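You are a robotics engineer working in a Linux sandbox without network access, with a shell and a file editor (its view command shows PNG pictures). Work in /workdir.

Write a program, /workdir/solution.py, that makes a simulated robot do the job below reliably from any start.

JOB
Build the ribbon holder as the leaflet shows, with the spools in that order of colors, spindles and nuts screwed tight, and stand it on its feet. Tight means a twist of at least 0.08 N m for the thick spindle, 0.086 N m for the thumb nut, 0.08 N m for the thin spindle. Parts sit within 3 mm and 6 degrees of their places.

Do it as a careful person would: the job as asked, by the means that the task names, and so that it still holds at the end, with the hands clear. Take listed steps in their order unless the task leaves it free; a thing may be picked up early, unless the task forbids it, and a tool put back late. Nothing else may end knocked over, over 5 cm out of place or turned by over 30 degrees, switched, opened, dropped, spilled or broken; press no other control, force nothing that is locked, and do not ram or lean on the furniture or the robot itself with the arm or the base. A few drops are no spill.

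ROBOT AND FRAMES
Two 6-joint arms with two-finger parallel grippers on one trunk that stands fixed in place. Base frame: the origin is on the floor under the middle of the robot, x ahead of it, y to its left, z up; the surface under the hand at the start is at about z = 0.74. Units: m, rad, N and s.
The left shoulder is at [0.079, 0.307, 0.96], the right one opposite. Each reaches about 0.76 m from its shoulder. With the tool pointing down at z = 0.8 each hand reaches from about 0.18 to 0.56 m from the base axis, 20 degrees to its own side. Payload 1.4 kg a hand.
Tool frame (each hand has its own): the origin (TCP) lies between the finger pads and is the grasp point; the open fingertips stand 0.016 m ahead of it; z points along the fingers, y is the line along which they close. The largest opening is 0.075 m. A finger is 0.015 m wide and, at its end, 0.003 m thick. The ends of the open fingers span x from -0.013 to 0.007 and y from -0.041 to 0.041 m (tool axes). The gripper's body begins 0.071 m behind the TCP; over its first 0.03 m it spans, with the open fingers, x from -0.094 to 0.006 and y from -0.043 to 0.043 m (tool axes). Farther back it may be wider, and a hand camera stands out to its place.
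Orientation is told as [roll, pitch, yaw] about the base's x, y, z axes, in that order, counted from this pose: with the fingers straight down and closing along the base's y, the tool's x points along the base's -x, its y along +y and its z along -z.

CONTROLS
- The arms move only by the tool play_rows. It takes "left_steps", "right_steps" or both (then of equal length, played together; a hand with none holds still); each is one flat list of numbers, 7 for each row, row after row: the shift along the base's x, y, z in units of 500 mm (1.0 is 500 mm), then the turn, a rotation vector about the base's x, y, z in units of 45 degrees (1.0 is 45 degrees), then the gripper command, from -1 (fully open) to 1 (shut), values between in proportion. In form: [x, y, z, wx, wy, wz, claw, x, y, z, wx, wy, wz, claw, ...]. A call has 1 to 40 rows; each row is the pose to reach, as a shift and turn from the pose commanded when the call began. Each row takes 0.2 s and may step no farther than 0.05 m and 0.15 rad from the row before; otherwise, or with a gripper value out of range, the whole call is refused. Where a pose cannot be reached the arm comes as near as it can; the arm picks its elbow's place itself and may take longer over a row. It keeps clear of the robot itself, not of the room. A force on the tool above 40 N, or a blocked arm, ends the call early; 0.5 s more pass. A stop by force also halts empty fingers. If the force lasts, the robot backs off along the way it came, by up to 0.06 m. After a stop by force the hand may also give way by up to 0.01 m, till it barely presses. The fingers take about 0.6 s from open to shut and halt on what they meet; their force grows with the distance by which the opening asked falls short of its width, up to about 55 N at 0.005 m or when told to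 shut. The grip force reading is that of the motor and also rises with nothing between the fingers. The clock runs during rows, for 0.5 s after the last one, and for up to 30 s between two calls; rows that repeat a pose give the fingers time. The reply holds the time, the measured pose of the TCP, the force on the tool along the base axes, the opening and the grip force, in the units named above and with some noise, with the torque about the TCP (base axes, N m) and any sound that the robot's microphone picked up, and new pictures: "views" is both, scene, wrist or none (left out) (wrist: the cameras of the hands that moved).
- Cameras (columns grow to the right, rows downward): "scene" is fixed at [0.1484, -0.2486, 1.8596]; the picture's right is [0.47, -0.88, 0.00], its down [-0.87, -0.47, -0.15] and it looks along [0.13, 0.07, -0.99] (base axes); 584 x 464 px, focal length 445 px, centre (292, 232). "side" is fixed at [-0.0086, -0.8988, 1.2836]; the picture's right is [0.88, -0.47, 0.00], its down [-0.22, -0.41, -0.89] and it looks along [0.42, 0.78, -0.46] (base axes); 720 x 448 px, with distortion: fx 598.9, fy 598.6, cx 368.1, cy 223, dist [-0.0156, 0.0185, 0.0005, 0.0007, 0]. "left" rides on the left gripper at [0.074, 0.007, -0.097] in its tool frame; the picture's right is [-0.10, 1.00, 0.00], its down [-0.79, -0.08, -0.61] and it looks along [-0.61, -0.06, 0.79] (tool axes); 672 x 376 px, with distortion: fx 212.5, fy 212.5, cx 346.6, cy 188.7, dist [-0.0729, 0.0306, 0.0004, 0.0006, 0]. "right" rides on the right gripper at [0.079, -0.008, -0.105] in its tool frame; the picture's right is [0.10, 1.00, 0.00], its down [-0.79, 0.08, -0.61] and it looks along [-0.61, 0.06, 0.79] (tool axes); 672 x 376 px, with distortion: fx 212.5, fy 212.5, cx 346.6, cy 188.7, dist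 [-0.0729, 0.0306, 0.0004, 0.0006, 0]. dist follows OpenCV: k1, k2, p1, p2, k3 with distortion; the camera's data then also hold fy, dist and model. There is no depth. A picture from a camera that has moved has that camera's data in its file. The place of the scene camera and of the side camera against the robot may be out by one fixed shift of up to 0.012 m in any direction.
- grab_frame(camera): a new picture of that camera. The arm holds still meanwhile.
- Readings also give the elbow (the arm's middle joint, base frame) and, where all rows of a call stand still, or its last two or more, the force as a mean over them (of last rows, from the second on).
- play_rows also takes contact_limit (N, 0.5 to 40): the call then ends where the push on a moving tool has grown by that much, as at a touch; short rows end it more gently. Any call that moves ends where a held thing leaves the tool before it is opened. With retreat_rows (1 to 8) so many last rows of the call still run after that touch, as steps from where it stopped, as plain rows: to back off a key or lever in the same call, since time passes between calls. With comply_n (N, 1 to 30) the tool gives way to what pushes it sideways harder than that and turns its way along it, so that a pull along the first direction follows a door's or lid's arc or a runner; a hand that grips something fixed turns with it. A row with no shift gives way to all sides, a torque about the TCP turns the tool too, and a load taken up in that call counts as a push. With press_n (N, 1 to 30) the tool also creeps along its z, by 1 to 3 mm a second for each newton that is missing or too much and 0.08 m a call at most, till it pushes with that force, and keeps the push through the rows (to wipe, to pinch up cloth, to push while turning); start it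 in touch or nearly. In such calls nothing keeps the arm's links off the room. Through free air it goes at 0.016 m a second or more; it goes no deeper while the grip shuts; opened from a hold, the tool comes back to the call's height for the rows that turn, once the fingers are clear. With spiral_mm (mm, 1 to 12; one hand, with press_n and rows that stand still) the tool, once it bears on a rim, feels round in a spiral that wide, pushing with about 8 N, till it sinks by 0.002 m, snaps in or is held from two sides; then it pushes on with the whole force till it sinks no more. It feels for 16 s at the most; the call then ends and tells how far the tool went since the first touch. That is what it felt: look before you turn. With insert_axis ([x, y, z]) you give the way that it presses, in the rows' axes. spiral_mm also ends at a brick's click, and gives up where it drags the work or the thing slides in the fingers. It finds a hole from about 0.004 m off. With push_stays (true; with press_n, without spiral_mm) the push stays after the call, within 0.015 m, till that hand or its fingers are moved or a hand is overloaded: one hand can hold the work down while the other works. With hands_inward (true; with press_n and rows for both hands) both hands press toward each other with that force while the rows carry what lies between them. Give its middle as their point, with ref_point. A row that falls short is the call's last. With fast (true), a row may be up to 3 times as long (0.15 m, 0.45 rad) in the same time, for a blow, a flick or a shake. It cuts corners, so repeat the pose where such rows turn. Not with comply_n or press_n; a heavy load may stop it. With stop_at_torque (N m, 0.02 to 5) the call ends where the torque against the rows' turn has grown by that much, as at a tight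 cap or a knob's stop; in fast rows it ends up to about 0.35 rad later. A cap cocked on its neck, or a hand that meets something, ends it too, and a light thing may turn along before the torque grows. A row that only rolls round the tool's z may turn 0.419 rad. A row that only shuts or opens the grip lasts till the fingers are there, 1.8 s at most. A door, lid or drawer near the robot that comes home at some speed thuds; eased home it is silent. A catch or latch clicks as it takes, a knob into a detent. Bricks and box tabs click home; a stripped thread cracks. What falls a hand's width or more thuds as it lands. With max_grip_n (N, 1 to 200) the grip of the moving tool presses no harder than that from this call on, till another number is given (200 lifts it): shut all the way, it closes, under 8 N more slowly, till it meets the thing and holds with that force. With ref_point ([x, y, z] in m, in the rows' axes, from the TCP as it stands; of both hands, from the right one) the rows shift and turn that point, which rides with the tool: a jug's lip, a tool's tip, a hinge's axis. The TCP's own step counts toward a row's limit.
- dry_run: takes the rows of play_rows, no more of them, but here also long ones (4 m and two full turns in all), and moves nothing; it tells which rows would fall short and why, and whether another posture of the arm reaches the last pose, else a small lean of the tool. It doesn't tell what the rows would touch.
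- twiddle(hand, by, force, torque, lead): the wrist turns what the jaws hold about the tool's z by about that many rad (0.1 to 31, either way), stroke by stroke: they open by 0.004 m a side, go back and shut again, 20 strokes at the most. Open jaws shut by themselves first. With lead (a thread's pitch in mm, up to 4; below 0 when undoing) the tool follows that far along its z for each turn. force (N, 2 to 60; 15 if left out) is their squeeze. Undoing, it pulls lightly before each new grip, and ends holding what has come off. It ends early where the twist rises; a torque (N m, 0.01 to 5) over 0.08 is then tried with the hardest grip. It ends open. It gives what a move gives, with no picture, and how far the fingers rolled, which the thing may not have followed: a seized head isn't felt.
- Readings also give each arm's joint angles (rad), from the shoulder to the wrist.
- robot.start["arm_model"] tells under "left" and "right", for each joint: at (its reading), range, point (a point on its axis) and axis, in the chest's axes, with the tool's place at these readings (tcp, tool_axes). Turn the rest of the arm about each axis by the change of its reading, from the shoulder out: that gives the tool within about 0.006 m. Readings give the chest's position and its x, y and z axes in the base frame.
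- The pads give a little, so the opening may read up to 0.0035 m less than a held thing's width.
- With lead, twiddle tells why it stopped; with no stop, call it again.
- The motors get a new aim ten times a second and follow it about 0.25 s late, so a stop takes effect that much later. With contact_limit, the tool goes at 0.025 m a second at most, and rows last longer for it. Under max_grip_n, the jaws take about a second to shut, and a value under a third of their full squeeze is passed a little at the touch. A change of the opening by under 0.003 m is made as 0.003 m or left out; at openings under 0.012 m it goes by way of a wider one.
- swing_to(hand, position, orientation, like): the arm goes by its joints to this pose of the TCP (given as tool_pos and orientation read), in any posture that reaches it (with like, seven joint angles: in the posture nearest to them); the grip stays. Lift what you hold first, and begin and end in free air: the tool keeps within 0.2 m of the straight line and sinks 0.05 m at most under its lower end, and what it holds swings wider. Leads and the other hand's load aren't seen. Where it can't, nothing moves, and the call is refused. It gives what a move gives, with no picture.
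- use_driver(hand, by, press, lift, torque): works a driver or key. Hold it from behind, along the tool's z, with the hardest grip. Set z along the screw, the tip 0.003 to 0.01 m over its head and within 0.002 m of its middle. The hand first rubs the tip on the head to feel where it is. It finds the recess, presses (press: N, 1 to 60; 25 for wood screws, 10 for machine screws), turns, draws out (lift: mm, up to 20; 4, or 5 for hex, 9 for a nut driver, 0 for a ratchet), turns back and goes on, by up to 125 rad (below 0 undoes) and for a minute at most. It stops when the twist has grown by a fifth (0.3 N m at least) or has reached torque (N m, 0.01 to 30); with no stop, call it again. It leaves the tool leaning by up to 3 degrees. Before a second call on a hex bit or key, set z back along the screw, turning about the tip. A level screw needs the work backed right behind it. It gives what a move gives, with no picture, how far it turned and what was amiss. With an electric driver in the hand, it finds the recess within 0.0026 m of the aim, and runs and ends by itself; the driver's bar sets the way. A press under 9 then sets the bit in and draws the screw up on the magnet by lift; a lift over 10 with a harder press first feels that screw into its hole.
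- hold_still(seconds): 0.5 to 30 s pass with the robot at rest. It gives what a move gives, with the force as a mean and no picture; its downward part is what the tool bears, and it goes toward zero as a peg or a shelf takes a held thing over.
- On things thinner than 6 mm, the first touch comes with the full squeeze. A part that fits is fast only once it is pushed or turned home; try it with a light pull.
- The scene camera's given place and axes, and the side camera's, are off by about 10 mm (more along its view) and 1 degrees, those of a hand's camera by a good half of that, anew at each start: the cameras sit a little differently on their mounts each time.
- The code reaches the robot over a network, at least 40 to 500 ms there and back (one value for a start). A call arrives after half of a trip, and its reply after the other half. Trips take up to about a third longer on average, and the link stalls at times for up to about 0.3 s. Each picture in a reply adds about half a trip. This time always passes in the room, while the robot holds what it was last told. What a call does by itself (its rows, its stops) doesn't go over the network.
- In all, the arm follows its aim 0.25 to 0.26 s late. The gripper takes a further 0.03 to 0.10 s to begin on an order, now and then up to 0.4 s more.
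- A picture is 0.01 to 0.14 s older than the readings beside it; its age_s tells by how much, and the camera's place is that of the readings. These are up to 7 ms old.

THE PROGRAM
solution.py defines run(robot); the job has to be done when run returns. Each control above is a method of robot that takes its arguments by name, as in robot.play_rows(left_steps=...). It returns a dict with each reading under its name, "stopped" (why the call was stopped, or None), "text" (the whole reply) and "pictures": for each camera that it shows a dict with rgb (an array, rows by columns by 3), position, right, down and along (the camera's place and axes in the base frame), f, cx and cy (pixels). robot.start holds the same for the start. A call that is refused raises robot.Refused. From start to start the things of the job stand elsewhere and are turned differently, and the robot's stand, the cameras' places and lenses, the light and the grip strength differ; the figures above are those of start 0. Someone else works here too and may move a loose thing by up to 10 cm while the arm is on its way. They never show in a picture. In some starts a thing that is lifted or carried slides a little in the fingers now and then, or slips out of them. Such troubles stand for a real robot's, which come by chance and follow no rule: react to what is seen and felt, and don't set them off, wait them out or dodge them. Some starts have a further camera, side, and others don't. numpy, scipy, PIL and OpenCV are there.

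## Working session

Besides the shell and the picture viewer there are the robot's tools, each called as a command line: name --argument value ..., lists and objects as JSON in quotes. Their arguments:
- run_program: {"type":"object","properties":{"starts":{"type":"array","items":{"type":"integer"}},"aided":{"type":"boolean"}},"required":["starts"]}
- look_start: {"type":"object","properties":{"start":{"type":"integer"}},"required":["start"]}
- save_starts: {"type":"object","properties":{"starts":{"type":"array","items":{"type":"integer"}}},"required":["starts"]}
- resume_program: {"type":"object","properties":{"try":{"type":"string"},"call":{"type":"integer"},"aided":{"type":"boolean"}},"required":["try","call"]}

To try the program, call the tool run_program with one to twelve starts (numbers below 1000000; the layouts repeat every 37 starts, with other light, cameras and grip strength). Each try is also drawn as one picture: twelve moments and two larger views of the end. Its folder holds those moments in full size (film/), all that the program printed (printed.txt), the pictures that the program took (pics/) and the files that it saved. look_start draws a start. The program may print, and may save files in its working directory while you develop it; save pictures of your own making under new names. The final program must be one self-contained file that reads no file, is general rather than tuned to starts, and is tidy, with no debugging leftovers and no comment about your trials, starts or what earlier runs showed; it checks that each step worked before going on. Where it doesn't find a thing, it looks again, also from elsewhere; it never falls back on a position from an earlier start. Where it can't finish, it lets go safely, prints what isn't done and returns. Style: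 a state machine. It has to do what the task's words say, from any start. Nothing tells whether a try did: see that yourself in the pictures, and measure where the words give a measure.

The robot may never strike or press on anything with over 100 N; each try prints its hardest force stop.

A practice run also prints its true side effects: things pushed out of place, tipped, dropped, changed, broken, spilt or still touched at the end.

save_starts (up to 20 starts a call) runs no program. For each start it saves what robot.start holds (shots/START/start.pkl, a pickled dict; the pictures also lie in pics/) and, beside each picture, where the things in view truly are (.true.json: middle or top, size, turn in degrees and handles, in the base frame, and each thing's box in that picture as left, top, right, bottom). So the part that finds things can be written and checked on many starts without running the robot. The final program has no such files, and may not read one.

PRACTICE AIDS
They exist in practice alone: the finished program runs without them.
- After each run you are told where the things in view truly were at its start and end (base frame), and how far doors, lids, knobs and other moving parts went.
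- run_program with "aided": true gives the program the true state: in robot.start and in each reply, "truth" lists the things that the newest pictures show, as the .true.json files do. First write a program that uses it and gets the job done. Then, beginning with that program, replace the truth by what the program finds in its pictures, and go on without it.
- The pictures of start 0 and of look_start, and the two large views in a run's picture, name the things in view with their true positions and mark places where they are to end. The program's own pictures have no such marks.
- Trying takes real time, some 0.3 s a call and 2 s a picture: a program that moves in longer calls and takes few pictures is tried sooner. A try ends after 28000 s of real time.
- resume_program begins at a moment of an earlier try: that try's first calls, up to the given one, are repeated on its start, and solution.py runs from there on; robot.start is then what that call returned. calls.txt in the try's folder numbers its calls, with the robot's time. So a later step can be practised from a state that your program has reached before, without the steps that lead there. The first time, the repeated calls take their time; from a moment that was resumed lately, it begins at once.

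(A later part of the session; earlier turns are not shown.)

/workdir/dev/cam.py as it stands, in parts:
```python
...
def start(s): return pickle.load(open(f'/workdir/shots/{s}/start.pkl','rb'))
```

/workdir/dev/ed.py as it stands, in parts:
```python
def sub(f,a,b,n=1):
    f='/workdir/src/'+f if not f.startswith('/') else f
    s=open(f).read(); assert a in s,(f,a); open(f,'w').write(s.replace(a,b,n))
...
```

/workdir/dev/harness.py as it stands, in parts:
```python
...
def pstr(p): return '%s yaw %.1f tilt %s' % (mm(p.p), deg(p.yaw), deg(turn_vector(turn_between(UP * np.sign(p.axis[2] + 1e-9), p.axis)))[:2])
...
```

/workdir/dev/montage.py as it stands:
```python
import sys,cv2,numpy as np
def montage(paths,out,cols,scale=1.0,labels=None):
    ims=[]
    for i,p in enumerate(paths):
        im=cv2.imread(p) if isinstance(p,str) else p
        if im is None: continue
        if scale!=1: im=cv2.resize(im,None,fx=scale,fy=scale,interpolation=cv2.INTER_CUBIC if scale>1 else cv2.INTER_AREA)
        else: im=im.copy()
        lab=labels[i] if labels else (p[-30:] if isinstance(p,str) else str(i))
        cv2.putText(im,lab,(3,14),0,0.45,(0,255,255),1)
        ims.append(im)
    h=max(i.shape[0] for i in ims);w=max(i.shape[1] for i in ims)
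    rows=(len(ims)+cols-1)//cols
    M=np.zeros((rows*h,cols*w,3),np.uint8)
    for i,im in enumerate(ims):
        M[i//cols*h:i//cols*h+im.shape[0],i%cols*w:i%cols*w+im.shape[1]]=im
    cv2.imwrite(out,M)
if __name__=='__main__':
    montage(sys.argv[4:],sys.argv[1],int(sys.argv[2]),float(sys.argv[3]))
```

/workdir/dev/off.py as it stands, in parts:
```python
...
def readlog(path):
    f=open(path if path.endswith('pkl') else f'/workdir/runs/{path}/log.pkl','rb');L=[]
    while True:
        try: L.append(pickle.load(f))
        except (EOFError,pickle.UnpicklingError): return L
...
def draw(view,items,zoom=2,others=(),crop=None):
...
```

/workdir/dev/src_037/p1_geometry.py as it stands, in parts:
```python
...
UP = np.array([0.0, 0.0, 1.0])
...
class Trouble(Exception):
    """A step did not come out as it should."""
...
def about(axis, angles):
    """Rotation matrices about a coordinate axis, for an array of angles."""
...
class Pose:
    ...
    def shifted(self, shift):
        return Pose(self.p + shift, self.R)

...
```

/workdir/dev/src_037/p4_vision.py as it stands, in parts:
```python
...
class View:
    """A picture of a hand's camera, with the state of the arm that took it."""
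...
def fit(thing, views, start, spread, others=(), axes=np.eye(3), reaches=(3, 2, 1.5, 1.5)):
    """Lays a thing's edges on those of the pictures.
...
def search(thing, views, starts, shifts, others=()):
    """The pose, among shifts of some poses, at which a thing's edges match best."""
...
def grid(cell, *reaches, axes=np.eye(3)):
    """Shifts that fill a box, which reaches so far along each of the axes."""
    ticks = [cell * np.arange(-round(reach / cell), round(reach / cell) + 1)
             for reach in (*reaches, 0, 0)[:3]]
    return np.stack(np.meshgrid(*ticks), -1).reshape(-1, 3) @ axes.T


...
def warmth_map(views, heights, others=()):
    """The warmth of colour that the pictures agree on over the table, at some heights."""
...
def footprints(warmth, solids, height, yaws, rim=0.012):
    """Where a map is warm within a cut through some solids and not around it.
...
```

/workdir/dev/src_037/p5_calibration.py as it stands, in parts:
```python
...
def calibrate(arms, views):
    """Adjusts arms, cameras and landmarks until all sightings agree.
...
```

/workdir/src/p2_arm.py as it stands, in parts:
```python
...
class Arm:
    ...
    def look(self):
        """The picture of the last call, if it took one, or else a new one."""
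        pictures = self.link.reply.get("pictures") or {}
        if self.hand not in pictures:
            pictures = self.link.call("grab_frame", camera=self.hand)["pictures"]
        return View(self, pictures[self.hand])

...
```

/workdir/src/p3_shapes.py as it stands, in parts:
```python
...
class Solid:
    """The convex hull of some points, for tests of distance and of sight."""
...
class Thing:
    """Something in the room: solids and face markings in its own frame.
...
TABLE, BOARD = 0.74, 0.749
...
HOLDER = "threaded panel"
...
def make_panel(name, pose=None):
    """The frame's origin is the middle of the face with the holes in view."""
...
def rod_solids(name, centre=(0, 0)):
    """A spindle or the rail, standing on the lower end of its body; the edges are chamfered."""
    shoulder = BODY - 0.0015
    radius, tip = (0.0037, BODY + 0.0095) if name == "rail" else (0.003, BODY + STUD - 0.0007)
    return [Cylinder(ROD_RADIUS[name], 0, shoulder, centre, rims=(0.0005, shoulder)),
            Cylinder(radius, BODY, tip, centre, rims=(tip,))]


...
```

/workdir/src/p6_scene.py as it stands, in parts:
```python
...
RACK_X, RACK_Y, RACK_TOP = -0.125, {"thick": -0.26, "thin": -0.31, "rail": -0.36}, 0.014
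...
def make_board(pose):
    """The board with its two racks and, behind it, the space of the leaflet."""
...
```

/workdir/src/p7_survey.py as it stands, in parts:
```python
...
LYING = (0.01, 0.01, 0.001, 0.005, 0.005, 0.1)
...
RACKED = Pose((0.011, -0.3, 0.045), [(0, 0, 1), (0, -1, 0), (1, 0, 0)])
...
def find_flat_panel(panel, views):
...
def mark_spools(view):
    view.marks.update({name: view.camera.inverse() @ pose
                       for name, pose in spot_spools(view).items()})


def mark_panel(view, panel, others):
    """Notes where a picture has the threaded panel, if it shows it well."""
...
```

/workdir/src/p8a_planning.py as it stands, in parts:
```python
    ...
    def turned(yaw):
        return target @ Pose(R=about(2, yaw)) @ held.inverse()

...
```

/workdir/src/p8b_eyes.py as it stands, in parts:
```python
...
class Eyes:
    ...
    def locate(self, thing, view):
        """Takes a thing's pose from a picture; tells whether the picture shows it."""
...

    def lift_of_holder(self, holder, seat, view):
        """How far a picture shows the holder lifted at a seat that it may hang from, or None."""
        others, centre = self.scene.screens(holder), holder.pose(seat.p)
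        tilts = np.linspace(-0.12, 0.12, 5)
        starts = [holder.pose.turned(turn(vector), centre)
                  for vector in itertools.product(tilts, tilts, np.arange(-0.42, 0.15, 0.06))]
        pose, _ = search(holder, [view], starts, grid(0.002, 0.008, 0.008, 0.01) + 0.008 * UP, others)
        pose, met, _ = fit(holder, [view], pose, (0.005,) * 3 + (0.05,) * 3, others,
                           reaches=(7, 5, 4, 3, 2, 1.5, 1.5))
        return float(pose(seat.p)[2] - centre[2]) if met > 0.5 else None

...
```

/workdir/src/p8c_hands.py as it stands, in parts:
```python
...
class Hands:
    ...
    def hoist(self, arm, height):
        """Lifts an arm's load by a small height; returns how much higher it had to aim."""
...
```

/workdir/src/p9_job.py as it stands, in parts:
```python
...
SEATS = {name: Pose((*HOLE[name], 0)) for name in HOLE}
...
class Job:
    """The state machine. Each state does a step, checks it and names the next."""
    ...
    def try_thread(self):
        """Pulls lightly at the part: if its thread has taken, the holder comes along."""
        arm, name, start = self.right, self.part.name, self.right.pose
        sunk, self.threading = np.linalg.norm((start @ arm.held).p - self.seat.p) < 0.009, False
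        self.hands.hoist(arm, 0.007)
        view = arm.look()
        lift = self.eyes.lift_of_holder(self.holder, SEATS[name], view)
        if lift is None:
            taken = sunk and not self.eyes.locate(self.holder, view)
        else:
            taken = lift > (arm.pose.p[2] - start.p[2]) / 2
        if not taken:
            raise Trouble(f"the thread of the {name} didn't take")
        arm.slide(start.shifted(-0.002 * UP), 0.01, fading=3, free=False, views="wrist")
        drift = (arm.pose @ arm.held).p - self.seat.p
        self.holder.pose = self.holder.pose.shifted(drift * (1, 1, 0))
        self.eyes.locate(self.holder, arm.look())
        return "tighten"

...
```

```bash
cd /workdir; grep -h "\] lift" runs/03[3-7]_*/notes.txt | awk '{print $3}' | sort -n | tr '\n' ' '; cat src/p2_arm.py
```

```text
-2.1 -1.8 -1.1 -1.1 -0.9 0.1 0.3 0.4 0.7 0.7 1.1 1.2 4.5 4.8 5.5 6.1 6.8 6.8 7.1 7.8 7.9 8.0 8.0 8.1 8.6 8.8 8.9 8.9 8.9 9.1 9.3 9.3 9.5 9.6 9.9 10.0 10.2 10.3 10.4 10.4 10.5 10.7 10.7 10.7 10.9 11.1 11.2 11.2 11.3 11.3 11.5 11.6 11.8 11.9 11.9 12.0 12.0 12.1 12.3 12.3 12.3 12.4 12.4 12.5 13.1 13.2 13.9 14.8 15.6 18.0 
# ---------------------------------------------------------------------------
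# Arms
# ---------------------------------------------------------------------------

WIDEST = 0.075
# Per joint: the size of a shake that frees it, and how far it trails a steady motion.
FRICTION = np.array([0.007, 0.028, -0.018, 0.016, 0.012, 0.012])
LAG = np.array([0.005, 0.023, 0.014, 0.011, 0.01, 0.01])
# How far a joint may be sent beyond its working range.
OVERREACH = np.array([0.05, 0.05, 0.25, 0.02, 0.02, 0.05])
RESTING = np.array([0.0, 0.0, 1.5, 1.3, 0.0, 0.0])


class Link:
    """The robot, with its newest readings."""

    def __init__(self, robot):
        self.robot = robot
        self.reply = robot.start

    def call(self, name, **arguments):
        try:
            reply = getattr(self.robot, name)(**arguments)
        except self.robot.Refused as refusal:
            raise Trouble(f"{name} was refused: {refusal}") from refusal
        if "left_tool_pos" in reply:
            self.reply = reply
        return reply


class Arm:
    """One arm: its calibration, and moves to true poses.

    Rows count from the pose last commanded, which the readings don't give;
    `aim` is the running estimate of it. Friction holds the joints short of
    the aim, so exact moves end in a fading shake that frees them. `berth` is
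    the extra gap kept to the robot's trunk, near which it refuses poses.
    """

    def __init__(self, link, hand):
        self.link, self.hand = link, hand
        self.aim = read_pose(link.reply, hand)
        self.aim_known = False
        self.claw = -1.0
        self.berth = 0.0
        self.errors = np.zeros((3, 6))
        picture = link.reply["pictures"][hand]
        axes = np.column_stack([picture["right"], picture["down"], picture["along"]])
        camera = Pose(picture["position"], Rotation.from_matrix(axes).as_matrix())
        self.given_mount = self.mount = self.aim.inverse() @ camera
        self.load = self.held = self.origin = None

    def reading(self, name):
        return np.array(self.link.reply[f"{self.hand}_{name}"])

    @property
    def opening(self):
        return float(self.reading("gripper_width"))

    @property
    def joints(self):
        return inverse(self.hand, read_pose(self.link.reply, self.hand))

    @property
    def aimed_joints(self):
        return inverse(self.hand, self.aim)

    @property
    def pose(self):
        return self.true_pose(self.joints)

    def true_pose(self, joints):
        return forward(self.hand, joints + joint_errors(self.errors, joints))

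    def solve(self, pose):
        """The joint readings at which the tool truly has this pose."""
        true = inverse(self.hand, pose)
        joints = true - self.errors[0]
        for _ in range(2):
            joints = true - joint_errors(self.errors, joints)
        return joints

    def steps(self, poses):
        """The rows, as the robot takes them, that lead through some readings of the pose."""
        steps, turned = [], np.zeros(3)
        for pose in poses:
            shortest = turn_vector(pose.R @ self.aim.R.T)
            turned = min(shortest, shortest - 2 * math.pi * unit(shortest),
                         key=lambda vector: np.linalg.norm(vector - turned))
            steps += [*(pose.p - self.aim.p) / 0.5, *turned / (math.pi / 4), self.claw]
        return {self.hand + "_steps": [float(step) for step in steps]}

    def play(self, rows, **options):
        """Plays joint vectors, with more put between where need be; returns why it stopped, if it did."""
        rows = list(np.clip(rows, LOWEST_JOINTS - OVERREACH, HIGHEST_JOINTS + OVERREACH))
        if not options.get("fast"):
            rows = self.rows_through(rows, 0.0485)
        for first in range(0, len(rows), 40):
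            poses = [forward(self.hand, joints) for joints in rows[first:first + 40]]
            reply = self.link.call("play_rows", **self.steps(poses), **options)
            self.aim = poses[-1]
            if reply["stopped"]:
                self.lose_aim()
                return reply["stopped"]
            if "out of reach" in reply["text"]:
                self.lose_aim()
                if "at its end" not in reply["text"]:
                    self.berth = min(self.berth + 0.002, 0.008)
                raise Trouble(f"a pose was out of the {self.hand} arm's reach")
        return None

    def is_allowed(self, joints):
        """Asks the robot whether it would take a posture that is near its own body."""
        halfway = forward(self.hand, (0.5 * joints[0], 0.5, 1.5, 1.14, 0, joints[5] / 2))
        steps = self.steps([halfway, forward(self.hand, joints)])
        return "last pose" not in self.link.call("dry_run", **steps)["text"]

    def lose_aim(self):
        self.aim, self.aim_known = read_pose(self.link.reply, self.hand), False

    def playable(self, rows, step=0.048):
        """Whether each row is near enough to the one before it."""
        points, axes = chain(self.hand, rows)
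        moved = np.linalg.norm(np.diff(points[-1], axis=0), axis=1)
        traces = np.einsum("nij,nij->n", axes[1:], axes[:-1])
        return moved.max() < step and traces.min() > 1 + 2 * math.cos(0.145)

    def clears_trunk(self, rows):
        (*_, tcps), axes = chain(self.hand, rows)
        near = tcps[:, 0] < 0.32
        points = hand_skin(self.opening) @ axes[near].transpose(0, 2, 1) + tcps[near, None]
        return TRUNK.distance(points).min(initial=1) > 0.003

    def rows_to(self, start, goal, step=0.04):
        """Joint vectors from start to goal, spaced within the limits of a row."""
        for count in itertools.count(1):
            rows = np.linspace(start, goal, count + 1)
            if self.playable(rows, step):
                return list(rows[1:])

    def rows_through(self, stations, step):
        return [row for start, goal in zip([self.aimed_joints, *stations], stations)
                for row in self.rows_to(start, goal, step)]

    def follow(self, stations, step=0.04):
        """Goes through free air by way of these joint vectors."""
        rows = self.rows_through(stations, step)
        for first in range(0, len(rows), 22):
            stopped = self.play(rows[first:first + 22])
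            if stopped:
                raise Trouble(f"the {self.hand} arm was stopped: {stopped}")

    def shake(self, path, fading=10, free=True, **options):
        """Follows joint vectors with a shake that fades out at the last of them.

        Where the hand ends `free` of contact, its readings correct the aim.
        """
        middles = np.array([self.aimed_joints, *path, *[path[-1]] * (fading + 1)])
        sizes = np.array([0, 1.3, *[2.5] * (len(path) - 1), *np.linspace(2.5, 0.8, fading), 0])
        signs = (-1.0) ** np.arange(len(sizes))
        for most in np.arange(2.5, 0, -0.15):
            rows = middles + np.outer(np.minimum(sizes, most) * signs, FRICTION)
            if self.playable(rows) and self.clears_trunk(rows[1:]):
                break
        stopped = self.play(rows[1:], **options)
        if stopped:
            raise Trouble(f"the {self.hand} arm was stopped: {stopped}")
        if free:
            reached = read_pose(self.link.reply, self.hand)
            trust = np.clip(np.linalg.norm(reached.p - self.aim.p) / 0.005, 0.35, 1.0)
            self.aim = self.aim.toward(reached, trust if self.aim_known else 1.0)
            self.aim_known = True

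    def line(self, goal, step):
        """Joint vectors along the straight way from the pose aimed at to another."""
        start = self.true_pose(self.aimed_joints)
        length = max(np.linalg.norm(goal.p - start.p),
                     0.15 * np.linalg.norm(turn_vector(goal.R @ start.R.T)))
        count = max(1, math.ceil(length / step))
        return [self.solve(start.toward(goal, part / count)) for part in range(1, count + 1)]

    def slide(self, goal, step=0.005, **options):
        """Goes straight to a pose, shaking on the way so as to keep to the line."""
        self.shake(self.line(goal, step), **options)

    def relax(self):
        """Stops pressing on anything."""
        self.slide(self.pose, 0.008, fading=3, free=False)

    def settle(self, goal, within=0.0015):
        """Comes to rest at a pose close by, in free air."""
        for _ in range(3):
            self.slide(goal, 0.01)
            if span(self.pose.p - goal.p) < within:
                return

    def sweep(self, poses, **options):
        """Moves steadily through poses, with each joint led by what it would trail.

        A stop on torque takes its axis from a call's first row, so the way to
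        the first pose is then a call of its own.
        """
        rows = np.array([self.solve(pose) for pose in poses])
        led = rows + LAG * np.tanh(np.gradient(rows, axis=0) / 0.002)
        start = self.rows_to(self.aimed_joints, led[0])
        if "stop_at_torque" in options:
            return self.play(start) or self.play([*led[1:], rows[-1]], **options)
        return self.play([*start, *led[1:], rows[-1]], **options)

    def look(self):
        """The picture of the last call, if it took one, or else a new one."""
        pictures = self.link.reply.get("pictures") or {}
        if self.hand not in pictures:
            pictures = self.link.call("grab_frame", camera=self.hand)["pictures"]
        return View(self, pictures[self.hand])

    def set_opening(self, opening, **options):
        self.claw = float(np.clip(1 - 2 * opening / WIDEST, -1, 1))
        self.play([self.aimed_joints], **options)

    def grip(self, thing, force):
        """Shuts the fingers on a thing and checks that it is between them."""
        self.set_opening(0.0, max_grip_n=force)
        for _ in range(2):
            if self.opening > thing.width + 0.002:
                self.play([self.aimed_joints] * 3)
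        if not self.holds(thing):
            raise Trouble(f"the fingers missed the {thing.name}")

    def holds(self, thing):
        return self.claw > 0.99 and thing.width - 0.0045 < self.opening < thing.width + 0.003

    def take_up(self, thing, held):
        self.load, self.held, self.origin, self.aim_known = thing, held, self.pose @ held, False

    def let_go(self, room):
        """Opens the fingers by some room on each side of the load."""
        thing, self.load = self.load, None
        thing.pose, self.aim_known = self.pose @ self.held, False
        self.set_opening(thing.width + 2 * room)
```

```bash
cd /workdir/dev; cat ed.py; cat > e1.py <<'EOF'
from ed import *
sub('p9_job.py','''        self.hands.hoist(arm, 0.007)
        view = arm.look()
        lift = self.eyes.lift_of_holder(self.holder, SEATS[name], view)
        if lift is None:
            taken = sunk and not self.eyes.locate(self.holder, view)
        else:
            taken = lift > (arm.pose.p[2] - start.p[2]) / 2
        if not taken:
            raise Trouble(f"the thread of the {name} didn't take")
''','''        for _ in range(2):
            self.hands.hoist(arm, 0.007)
            view = arm.look()
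            lift = self.eyes.lift_of_holder(self.holder, SEATS[name], view, arm.pose.p[2] - start.p[2])
            if sunk and not self.eyes.locate(self.holder, view) if lift is None else lift > 0.004:
                break
        else:
            raise Trouble(f"the thread of the {name} didn't take")
''')
sub('p8b_eyes.py','''    def lift_of_holder(self, holder, seat, view):
        """How far a picture shows the holder lifted at a seat that it may hang from, or None."""''','''    def lift_of_holder(self, holder, seat, view, rise):
        """How far a picture shows the holder lifted at a seat, by a hand that has risen so far, or None."""''')
sub('p8b_eyes.py','''        pose, _ = search(holder, [view], starts, grid(0.002, 0.008, 0.008, 0.01) + 0.008 * UP, others)
''','''        shifts = grid(0.002, 0.008, 0.008, rise / 2 + 0.005) + (rise / 2 + 0.002) * UP
        pose, _ = search(holder, [view], starts, shifts, others)
''')
EOF
python3 e1.py; grep -n "def grid" -A8 ../src/p1_geometry.py; cat ../src/p4_vision.py
```

```text
def sub(f,a,b,n=1):
    f='/workdir/src/'+f if not f.startswith('/') else f
    s=open(f).read(); assert a in s,(f,a); open(f,'w').write(s.replace(a,b,n))
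def between(f,a,b,new):
    f='/workdir/src/'+f if not f.startswith('/') else f
    s=open(f).read(); i=s.index(a); j=s.index(b,i+1) if b else len(s); open(f,'w').write(s[:i]+new+s[j:])

# ---------------------------------------------------------------------------
# Vision
# ---------------------------------------------------------------------------


# A thing lies level, or leans on one of the board's edges.
LEANS = ((0, 0, 0), (0, 0.33, 0), (0, -0.33, 0), (0.33, 0, 0), (-0.33, 0, 0))


def sample(image, pixels):
    """Interpolates an image at an array of pixel positions."""
    flat = pixels.reshape(-1, 2).astype(np.float32)
    padded = np.pad(flat, ((0, -len(flat) % 256 or 256), (0, 0))).reshape(-1, 256, 2)
    values = cv2.remap(image, padded, None, cv2.INTER_LINEAR, borderMode=cv2.BORDER_REPLICATE)
    return values.reshape(-1, *image.shape[2:])[:len(flat)].reshape(
        pixels.shape[:-1] + image.shape[2:])


class View:
    """A picture of a hand's camera, with the state of the arm that took it."""

    def __init__(self, arm, picture):
        self.arm, self.joints, self.opening = arm, arm.joints, arm.opening
        self.rgb = np.ascontiguousarray(picture["rgb"], np.uint8)
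        self.focal = np.array([picture["f"], picture.get("fy", picture["f"])])
        self.centre = np.array([picture["cx"], picture["cy"]])
        self.distortion = picture.get("dist", np.zeros(5))
        self.marks = {}
        self.place()

    def place(self):
        """Puts the camera where the arm's calibration now has it."""
        self.tool = self.arm.true_pose(self.joints)
        self.camera = self.tool @ self.arm.mount

    def project(self, points):
        local = (points - self.camera.p) @ self.camera.R
        depth = np.maximum(local[..., 2], 0.2 * np.abs(local[..., :2]).max(-1) + 1e-6)
        x, y = local[..., 0] / depth, local[..., 1] / depth
        k1, k2, p1, p2, k3 = self.distortion
        r2 = x * x + y * y
        gain = 1 + r2 * (k1 + r2 * (k2 + r2 * k3))
        return self.centre + self.focal * np.stack([
            x * gain + 2 * p1 * x * y + p2 * (r2 + 2 * x * x),
            y * gain + 2 * p2 * x * y + p1 * (r2 + 2 * y * y)], -1)

    def rays(self, pixels):
        """Directions of pixels in the camera's frame."""
        matrix = np.diag([*self.focal, 1.0])
        matrix[:2, 2] = self.centre
        flat = cv2.undistortPoints(np.array(pixels, float).reshape(-1, 1, 2), matrix,
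                                   np.array(self.distortion))[:, 0]
        return unit(np.column_stack([flat, np.ones(len(flat))]))

    def range_to(self, thing, pose):
        """Distance from the camera to the nearest of a thing's solids."""
        return min(np.linalg.norm(pose(solid.middle) - self.camera.p) for solid in thing.solids)

    def hand_solids(self):
        return [(self.tool, PALM)] + [
            (self.tool.shifted(side * self.opening / 2 * self.tool.R[:, 1]), finger)
            for side, finger in FINGERS.items()]

    def shows(self, points, others=()):
        """Which points are in the picture and not behind the hand or other things."""
        pixels = self.project(points)
        seen = ((pixels > 4) & (pixels < np.array(self.rgb.shape[1::-1]) - 5)).all(-1)
        screens = [(pose, solid, 0.002) for pose, solid in self.hand_solids()]
        screens += [(thing.pose, solid, 0.001) for thing in others for solid in thing.all_solids]
        for pose, solid, grown in screens:
            local = pose.inverse()
            seen &= ~solid.hides(local(self.camera.p), local(points), grown)
        return seen

    def outline(self, thing, pose, others=()):
        """Visible edge samples of a thing: points, normals in the picture, signedness."""
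        edges = thing.edges(pose.inverse()(self.camera.p))
        edges = edges[self.shows(pose(edges[:, :3]), others)]
        points = pose(edges[:, :3])
        along = unit(self.project(points + 1e-4 * edges[:, 3:6] @ pose.R.T) - self.project(points))
        return points, along[:, ::-1] * (-1, 1), edges[:, 6] > 0

    @functools.lru_cache(maxsize=4)
    def smooth(self):
        return cv2.GaussianBlur(self.rgb.astype(np.float32), (0, 0), 0.6)

    def grain(self, blur=0):
        """Per pixel, the doubled direction of the edge there; short where it is faint."""
        if blur:
            return cv2.GaussianBlur(self.grain(), (0, 0), blur)
        image = np.sqrt(cv2.GaussianBlur(self.rgb.astype(np.float32), (0, 0), 1.1) + 4)
        dx, dy = (cv2.Sobel(image, -1, *order, scale=1 / 8) for order in ((1, 0), (0, 1)))
        xx, yy, xy = (dx * dx).sum(2), (dy * dy).sum(2), (dx * dy).sum(2)
        return np.dstack([xx - yy, 2 * xy]) / (xx + yy + 0.25 ** 2)[..., None]

    def warmth(self, others=()):
        """Per pixel, how much more red than blue there is; NaN where the table is hidden."""
        image = np.log(self.smooth() + 8)
        warmth = image[..., 0] - image[..., 2]
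        hidden = np.pad(np.zeros(np.array(warmth.shape) - 2, np.uint8), 1, constant_values=1)
        screens = [(thing.pose, solid) for thing in others for solid in thing.all_solids]
        for pose, solid in self.hand_solids() + screens:
            corners = pose(solid.corners)
            if ((corners - self.camera.p) @ self.camera.axis).max() > 0:
                hull = cv2.convexHull(self.project(corners).round().astype(np.int32))
                cv2.fillConvexPoly(hidden, hull, 1)
        hidden = cv2.dilate(hidden, np.ones((7, 7), np.uint8)) > 0
        return np.where(hidden, np.nan, warmth - np.percentile(warmth[~hidden], 35))

    def edge_offsets(self, pixels, normals, signed, reach):
        """How far along its normal the edge nearest each pixel lies, and how strong it is."""
        steps = np.arange(-round(2 * reach) - 2, round(2 * reach) + 3) / 2
        line = pixels[:, None] + steps[:, None] * normals[:, None]
        along = (normals[:, ::-1] * (-1, 1))[:, None]
        profile = sum(sample(self.smooth(), line + k * along) for k in (-1, 0, 1)) / 3
        rises, colour = profile[:, 2:] - profile[:, :-2], np.ptp(profile, axis=2)
        whitening = np.maximum(rises.max(2) + rises.min(2).clip(None, 0), colour[:, :-2] - colour[:, 2:])
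        shade = np.sqrt(220 / (profile.mean((1, 2)) + 10))[:, None]
        slope = np.where(signed[:, None], shade * whitening, np.linalg.norm(rises, axis=2))
        before, middle, after = slope[:, :-2], slope[:, 1:-1], slope[:, 2:]
        peaks = np.where((middle >= before) & (middle > after), middle.clip(0), 0)
        best = (np.sqrt(peaks) * np.exp(-0.5 * (steps[2:-2] / reach) ** 2)).argmax(1)
        at = np.arange(len(best)), best
        bend = np.maximum(2 * middle[at] - before[at] - after[at], 1e-6)
        return steps[2:-2][best] + np.clip(0.25 * (after[at] - before[at]) / bend, -0.5, 0.5), peaks[at]

    def flatten(self, height, radius, cell):
        """The level plane at a height as seen from above: its points and their colours."""
        ticks = np.arange(-radius, radius, cell)
        x, y = np.meshgrid(ticks + self.camera.p[0], ticks + self.camera.p[1])
        points = np.dstack([x, y, np.full_like(x, height)])
        return points, sample(self.smooth(), self.project(points))


def nudged(pose, step, axes):
    """A pose after a small shift and turn, both given in some axes."""
    return Pose(pose.p + axes @ step[:3], turn(axes @ step[3:]) @ pose.R)


def fit(thing, views, start, spread, others=(), axes=np.eye(3), reaches=(3, 2, 1.5, 1.5)):
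    """Lays a thing's edges on those of the pictures.

    `spread` is how far its pose may be from `start`: three shifts and three
    turns in `axes`. Returns the pose, the share of its visible edges that
    were met, and their number.
    """
    step, spread = np.zeros(6), np.array(spread, float) + 1e-7
    for reach in reaches:
        pose = nudged(start, step, axes)
        slopes, offsets, weights = [np.zeros((0, 6))], [], []
        for view in views:
            points, normals, signed = view.outline(thing, pose, others)
            if not len(points):
                continue
            pixels = view.project(points)
            offset, strength = view.edge_offsets(pixels, normals, signed, reach)
            moves = [np.broadcast_to(axis, points.shape) for axis in axes.T]
            moves += [np.cross(axis, points - pose.p) for axis in axes.T]
            moved = view.project(points + 1e-5 * np.array(moves))
            slopes.append(((moved - pixels) * normals).sum(2).T / 1e-5)
            offsets += list(offset)
            weights += list(strength ** 2 / (strength ** 2 + 6.0 ** 2))
        if len(offsets) < 12:
            return start, 0.0, len(offsets)
        slopes, offsets, weights = np.vstack(slopes), np.array(offsets), np.array(weights)
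        change = np.zeros(6)
        for scale in (1.5, 0.8, 0.4, 0.25, 0.25):
            trust = weights / (1 + ((offsets - slopes @ change) / (scale * reach)) ** 2)
            change = np.linalg.solve(
                slopes.T @ (slopes * trust[:, None]) + np.diag(spread ** -2),
                slopes.T @ (trust * offsets) - step / spread ** 2)
        step = step + change
    met = (np.abs(offsets - slopes @ change) < 0.8) & (weights > 0.4)
    return nudged(start, step, axes), float(met.mean()), len(met)


def search(thing, views, starts, shifts, others=()):
    """The pose, among shifts of some poses, at which a thing's edges match best."""
    best, cell = (-1.0, starts[0]), np.linalg.norm(shifts[1] - shifts[0])
    for start in starts:
        total, count = np.zeros(len(shifts)), 0
        for view in views:
            points, normals, _ = view.outline(thing, start, others)
            every = max(1, len(points) // 60)
            points, (nx, ny) = points[::every], normals[::every].T
            doubled = np.column_stack([nx * nx - ny * ny, 2 * nx * ny])
            grain = view.grain(int(0.45 * cell * view.focal[0] / view.range_to(thing, starts[0])))
            for first in range(0, len(shifts), 2000) if len(points) else ():
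                pixels = view.project(shifts[first:first + 2000, None] + points)
                total[first:first + 2000] += (sample(grain, pixels) * doubled).sum((1, 2))
            count += len(points)
        score = total.max() / (count + 10)
        if score > best[0]:
            best = score, start.shifted(shifts[total.argmax()])
    return best[1], float(best[0])


def grid(cell, *reaches, axes=np.eye(3)):
    """Shifts that fill a box, which reaches so far along each of the axes."""
    ticks = [cell * np.arange(-round(reach / cell), round(reach / cell) + 1)
             for reach in (*reaches, 0, 0)[:3]]
    return np.stack(np.meshgrid(*ticks), -1).reshape(-1, 3) @ axes.T


def ring_colour(view, spool, pose):
    """Name of the ribbon colour on a spool's face, if it is one."""
    bore, inner, outer, _, _ = spool.size
    rings = [pose(circle(radius, 0)[:, :3]) for radius in ((inner + outer) / 2, (bore + inner) / 2)]
    seen = view.shows(rings[0]) & view.shows(rings[1])
    if seen.sum() < 8:
        return None
    colour, white = (np.median(sample(view.smooth(), view.project(ring[seen])), 0) for ring in rings)
    distance = np.linalg.norm(pose.p - view.camera.p)
    misses = {}
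    for name, (share, _) in SPOOLS.items():
        # From afar, blur mixes the ribbon's colour and the dark bore into the white.
        for mixed in np.linspace(0, min(0.85, 1.8 * distance), 7):
            ratio = np.log(np.array(share) / (1 - mixed + mixed * np.array(share)))
            miss = np.log((colour + 1) / (white + 1)) - ratio
            misses[name, mixed] = np.linalg.norm(miss - 0.6 * miss.mean()) / np.linalg.norm(ratio)
    name, mixed = min(misses, key=misses.get)
    return name if misses[name, mixed] < 0.33 else None


def fit_spool(view, spool, start, others=()):
    """A spool's pose from the rings on its face in one picture, with the share met."""
    scale = view.focal[0] / np.linalg.norm(start.p - view.camera.p)
    reaches = [max(1.2, scale * reach) for reach in (0.003, 0.002, 0.0015, 0.001)]
    pose, met, count = fit(spool, [view], start, (0.03,) * 3 + (0.3, 0.3, 0), others,
                           start.R, reaches)
    return pose, met * min(1.0, count / 36)


def spot_spools(view):
    """The spools that a picture shows lying about: colour -> pose of the upper face."""
    cell = 0.0015
    points, colours = view.flatten(BOARD + 0.025, 0.42, cell)
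    whiteness = np.log(colours.min(2) + 15)
    radii = cell * np.hypot(*np.meshgrid(np.arange(-22, 23), np.arange(-22, 23)))
    match = 0
    for size, scale in itertools.product((NARROW, BROAD), (0.88, 1.0, 1.13)):
        bore, inner, outer, rim = scale * np.array(size[:4])
        white = ((radii > bore) & (radii < inner)) | ((radii > outer) & (radii < rim))
        face = cv2.GaussianBlur(white.astype(np.float32), (0, 0), 0.9)
        mask = ((radii > bore + 0.8 * cell) & (radii < rim - cell / 2)).astype(np.float32)
        face = (face - face[mask > 0].mean()) * mask
        mean, square = (cv2.filter2D(x, -1, mask / mask.sum()) for x in (whiteness, whiteness ** 2))
        spread = np.sqrt(np.maximum(square - mean ** 2, 0) + 0.04 ** 2)
        match = np.maximum(match, cv2.filter2D(whiteness, -1, face) / spread
                           / np.linalg.norm(face) / math.sqrt(mask.sum()))
    peaks = (match > 0.3) & (match == cv2.dilate(match, np.ones((21, 21), np.uint8)))
    places = points[peaks][np.argsort(-match[peaks])]
    found = {}
    for place in places[view.shows(places)][:30]:
        best, level = (0.7, None, None), {}
        for tilt, size in itertools.product(LEANS, (NARROW, BROAD)):
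            if any(tilt) and (best[1] or level[size] < 0.25):
                continue
            spool = make_spool("spool", size)
            sight = place - view.camera.p
            start = Pose(view.camera.p + sight * (BOARD + size[4] - view.camera.p[2]) / sight[2],
                         turn(tilt))
            pose, met = fit_spool(view, spool, start)
            level.setdefault(size, met)
            name = ring_colour(view, spool, pose) if met > best[0] else None
            if name and SPOOLS[name][1] is size and abs(pose.p[2] - start.p[2]) < 0.05:
                best = met, name, pose
        if best[1] and best[1] not in found:
            found[best[1]] = best[2]
    return found


MAP_CELL = 0.003
MAP = np.stack(np.meshgrid(np.arange(0.12, 0.85, MAP_CELL), np.arange(-0.78, 0.7, MAP_CELL),
                           indexing="ij"), -1)


def warmth_map(views, heights, others=()):
    """The warmth of colour that the pictures agree on over the table, at some heights."""
    layers = []
    for view in views:
        warmth = view.warmth(others)
        for height in heights:
            points = np.dstack([MAP, np.full(MAP.shape[:2], height)])
            near = np.linalg.norm(points - view.camera.p, axis=2) < 0.6
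            layers.append(np.where(near, sample(warmth, view.project(points)), np.nan))
    layers = np.sort(layers, axis=0)
    counts = np.isfinite(layers).sum(0)
    return np.nan_to_num(np.take_along_axis(layers, (0.4 * counts).astype(int)[None], 0)[0])


def footprints(warmth, solids, height, yaws, rim=0.012):
    """Where a map is warm within a cut through some solids and not around it.

    Yields level poses with their contrast, the best first.
    """
    middle = np.mean([solid.middle for solid in solids], 0) * (1, 1, 0)
    reach = max(span(solid.middle - middle) + solid.reach for solid in solids) + rim
    offsets = grid(MAP_CELL, reach, reach)
    side = round(math.sqrt(len(offsets)))
    contrasts = []
    for yaw in yaws:
        points = offsets @ about(2, yaw) + middle + height * UP
        gaps = np.min([solid.distance(points) for solid in solids], 0).reshape(side, side).T
        inside, around = gaps < 0, (gaps > MAP_CELL) & (gaps < MAP_CELL + rim)
        contrasts.append(cv2.filter2D(warmth, -1, inside / inside.sum() - around / around.sum()))
    best, turns = np.max(contrasts, 0), np.argmax(contrasts, 0)
    peaks = best == cv2.dilate(best, np.ones((15, 15), np.uint8))
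    for at in sorted(zip(*np.nonzero(peaks & (best > 0.05))), key=lambda at: -best[at]):
        axes = about(2, yaws[turns[at]])
        yield Pose(np.append(MAP[at], 0) - axes @ middle, axes), float(best[at])
```

```bash
cd /workdir/dev; cat > t.py <<'EOF'
from off import *
run=sys.argv[1]; upto=int(sys.argv[2])
L=readlog(run)
job=Job(type('R',(),dict(start=L[0][2]))())
views=[]
for n,k,r in L[1:upto+1]:
    if 'left_tool_pos' in r: job.link.reply=r
    for a in job.arms:
        if a.hand in (r.get('pictures') or {}):
            v=View(a,r['pictures'][a.hand]); mark_spools(v); views.append(v)
print(len(views))
poses,_=calibrate(job.arms,views)
panel=make_panel(HOLDER);panel.pose=find_flat_panel(panel,views)
for v in views: mark_panel(v,panel,[])
poses,m=calibrate(job.arms,views);print(m)
pickle.dump([(v.arm.hand,v.joints,v.opening) for v in views],open('/tmp/v.pkl','wb'))
warmth = warmth_map(views, BOARD + np.array([0.04, 0.06, 0.08])).clip(0, 0.4)
stock = [solid for name, y in RACK_Y.items() for solid in rod_solids(name, (RACK_X, y))]
stock.append(Solid(RACKED(make_panel("plain panel").solids[0].corners)))
board = Thing("board", make_board(None).solids)
print([ (t['name'],t['centre'],t['yaw']) for t in L[0][2]['truth'] if 'spool' not in t['name']])
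for guess, c in itertools.islice(footprints(warmth, stock, 0.06, np.radians(np.arange(-15, 16, 3))), 3):
    starts = [guess.shifted(BOARD * UP).turned(about(2, yaw), guess((-0.06, -0.3, 0))) for yaw in np.radians(np.arange(-4, 4.1, 1))]
    pose, s = search(board, views, starts, grid(0.004, 0.016, 0.024))
    pose2, met, n = fit(board, views, pose, LYING, reaches=(5, 3, 2, 1.5))
    print(pstr(guess),c,'->',pstr(pose),s,'->',pstr(pose2),met,n)
    if 'best' not in globals(): best=pose2
ims=[draw(v,[(board,best)],1) for v in views[:14:2]+views[14::4]][:9]
cv2.imwrite('/tmp/a.png',np.vstack([np.hstack(ims[i:i+3]) for i in range(0,9,3)]))
EOF
time python3 t.py 037_start19 73; head -30 ../runs/037_start19/notes.txt | cut -c1-200
```

```text
32
0.33537662890192
[('threaded end panel', [0.519, -0.043, 0.755], -91.0), ('cross rail', [0.401, -0.401, 0.815], -91.0), ('plain end panel', [0.532, -0.344, 0.794], -91.0), ('thick spindle', [0.403, -0.301, 0.822], -91.0), ('thumb nut', [0.406, -0.49, 0.75], 163.0), ('thin spindle', [0.402, -0.351, 0.822], -91.0), ('thumb nut', [0.348, 0.036, 0.757], -72.0), ('ribbon holder project board', [0.534, -0.044, 0.752], -91.0)]
[373.6 -48.    0. ] yaw 6.0 tilt [0. 0.] 0.1703932285308838 -> [376.2 -41.2 749. ] yaw 4.0 tilt [0. 0.] 0.08699409371825799 -> [375.7 -43.3 749.3] yaw 4.0 tilt [ 0.2 -0.6] 0.12194808532510923 7782
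[228.1 295.7   0. ] yaw 3.0 tilt [0. 0.] 0.1533726453781128 -> [259.9 313.  749. ] yaw 0.0 tilt [0. 0.] 0.05517431327001318 -> [258.9 312.  748.6] yaw 0.2 tilt [ 0.1 -0.5] 0.09275538041830858 6598
[235.4 527.6   0. ] yaw 0.0 tilt [0. 0.] 0.12979832291603088 -> [247.4 511.6 749. ] yaw 0.0 tilt [0. 0.] 0.04156683761806536 -> [249.8 511.7 748.6] yaw -0.3 tilt [-0.3  0.3] 0.07355579476139218 5574
calibrated miss 0.24 8 [[0.001, -0.009, -0.018, 0.034, -0.035, -0.033], [0.01, -0.003, -0.016, 0.002, -0.003, -0.012]]
calibrated miss 0.23 11 [[0.002, -0.008, -0.018, 0.034, -0.034, -0.032], [0.01, -0.004, -0.016, 0.002, -0.004, -0.013]]
=== call 34 time 101.9 cpu 20 NEXT look_closer ['thick']
calibrated miss 0.32 11 [[-0.008, -0.006, 0.006, 0.019, -0.041, -0.05], [0.011, -0.021, 0.011, -0.025, -0.003, -0.011]]
calibrated miss 0.34 11 [[-0.008, -0.004, 0.005, 0.021, -0.041, -0.051], [0.012, -0.025, 0.013, -0.024, -0.001, -0.008]]
!!! [73] TROUBLE look_closer ['thick'] the board and its racks are not to be seen
=== call 73 time 225.1 cpu 58 NEXT recover ['thick']
=== call 73 time 225.1 cpu 58 NEXT look_closer ['thick']
calibrated miss 0.46 11 [[-0.008, -0.003, -0.004, 0.018, -0.04, -0.053], [0.011, -0.023, 0.013, -0.025, -0.001, -0.011]]
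calibrated miss 0.49 11 [[-0.008, -0.005, -0.001, 0.018, -0.04, -0.053], [0.011, -0.022, 0.012, -0.024, -0.002, -0.01]]
!!! [111] TROUBLE look_closer ['thick'] the board and its racks are not to be seen
=== call 111 time 369.3 cpu 108 NEXT recover ['thick']
=== call 111 time 369.3 cpu 108 NEXT look_closer ['thick']
calibrated miss 0.45 11 [[-0.006, -0.004, -0.002, 0.019, -0.04, -0.046], [0.011, -0.02, 0.01, -0.026, -0.002, -0.016]]
calibrated miss 0.46 11 [[-0.006, -0.002, -0.004, 0.018, -0.04, -0.045], [0.011, -0.02, 0.011, -0.026, -0.002, -0.014]]
!!! [149] TROUBLE look_closer ['thick'] the board and its racks are not to be seen
=== call 149 time 517.8 cpu 170 NEXT recover ['thick']
=== call 149 time 517.8 cpu 170 NEXT look_closer ['thick']
calibrated miss 0.50 11 [[-0.004, -0.004, -0.003, 0.02, -0.04, -0.044], [0.013, -0.015, 0.009, -0.026, -0.002, -0.015]]
calibrated miss 0.50 11 [[-0.004, -0.003, -0.003, 0.02, -0.04, -0.045], [0.013, -0.015, 0.009, -0.026, -0.002, -0.016]]
!!! [188] TROUBLE look_closer ['thick'] the board and its racks are not to be seen
=== call 188 time 671.7 cpu 252 NEXT recover ['thick']
=== call 188 time 671.7 cpu 252 NEXT look_closer ['thick']
calibrated miss 0.47 11 [[-0.004, -0.004, -0.004, 0.021, -0.04, -0.045], [0.013, -0.017, 0.011, -0.027, -0.002, -0.015]]
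calibrated miss 0.49 11 [[-0.005, -0.003, -0.005, 0.021, -0.04, -0.044], [0.013, -0.017, 0.012, -0.027, -0.002, -0.016]]
!!! [227] TROUBLE look_closer ['thick'] not to be seen: nut 2
=== call 227 time 821.7 cpu 351 NEXT recover ['thick']
=== call 227 time 821.7 cpu 351 NEXT look_closer ['thick']
calibrated miss 0.49 11 [[-0.005, -0.004, -0.005, 0.021, -0.04, -0.045], [0.013, -0.016, 0.012, -0.027, -0.002, -0.017]]
calibrated miss 0.49 11 [[-0.005, -0.004, -0.005, 0.021, -0.04, -0.045], [0.013, -0.016, 0.012, -0.027, -0.002, -0.017]]
real	0m40.792s
user	0m40.214s
sys	0m0.641s
```

```bash
cd /workdir/dev; cat >> t.py <<'EOF'
W=np.hstack([(warmth/0.4*255).astype(np.uint8)[::-1,::-1]])
W=cv2.resize(W,None,fx=2.5,fy=2.5)
ims=[cv2.resize(v.rgb[...,::-1],None,fx=0.62,fy=0.62) for v in views[7:13]]
A=np.vstack([np.hstack(ims[:3]),np.hstack(ims[3:])]);W=cv2.cvtColor(W,8)
w=max(A.shape[1],W.shape[1]);pad=lambda x:np.pad(x,((0,0),(0,w-x.shape[1]),(0,0)))
cv2.imwrite('/tmp/a.png',np.vstack([pad(W),pad(A)]))
for g,c in itertools.islice(footprints(warmth, stock, 0.06, np.radians(np.arange(-15, 16, 3))), 8): print(pstr(g),c)
EOF
python3 t.py 037_start19 73 | tail -8
```

```text
[373.6 -48.    0. ] yaw 6.0 tilt [0. 0.] 0.1703932285308838
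[228.1 295.7   0. ] yaw 3.0 tilt [0. 0.] 0.1533726453781128
[235.4 527.6   0. ] yaw 0.0 tilt [0. 0.] 0.12979832291603088
[439.9 -67.4   0. ] yaw 15.0 tilt [0. 0.] 0.12867513298988342
[526.4 -36.4   0. ] yaw 0.0 tilt [0. 0.] 0.12710070610046387
[267.1  61.8   0. ] yaw -6.0 tilt [0. 0.] 0.12335021048784256
[154.9 136.6   0. ] yaw 15.0 tilt [0. 0.] 0.12045793235301971
[521.4   5.6   0. ] yaw -3.0 tilt [0. 0.] 0.11195720732212067
```

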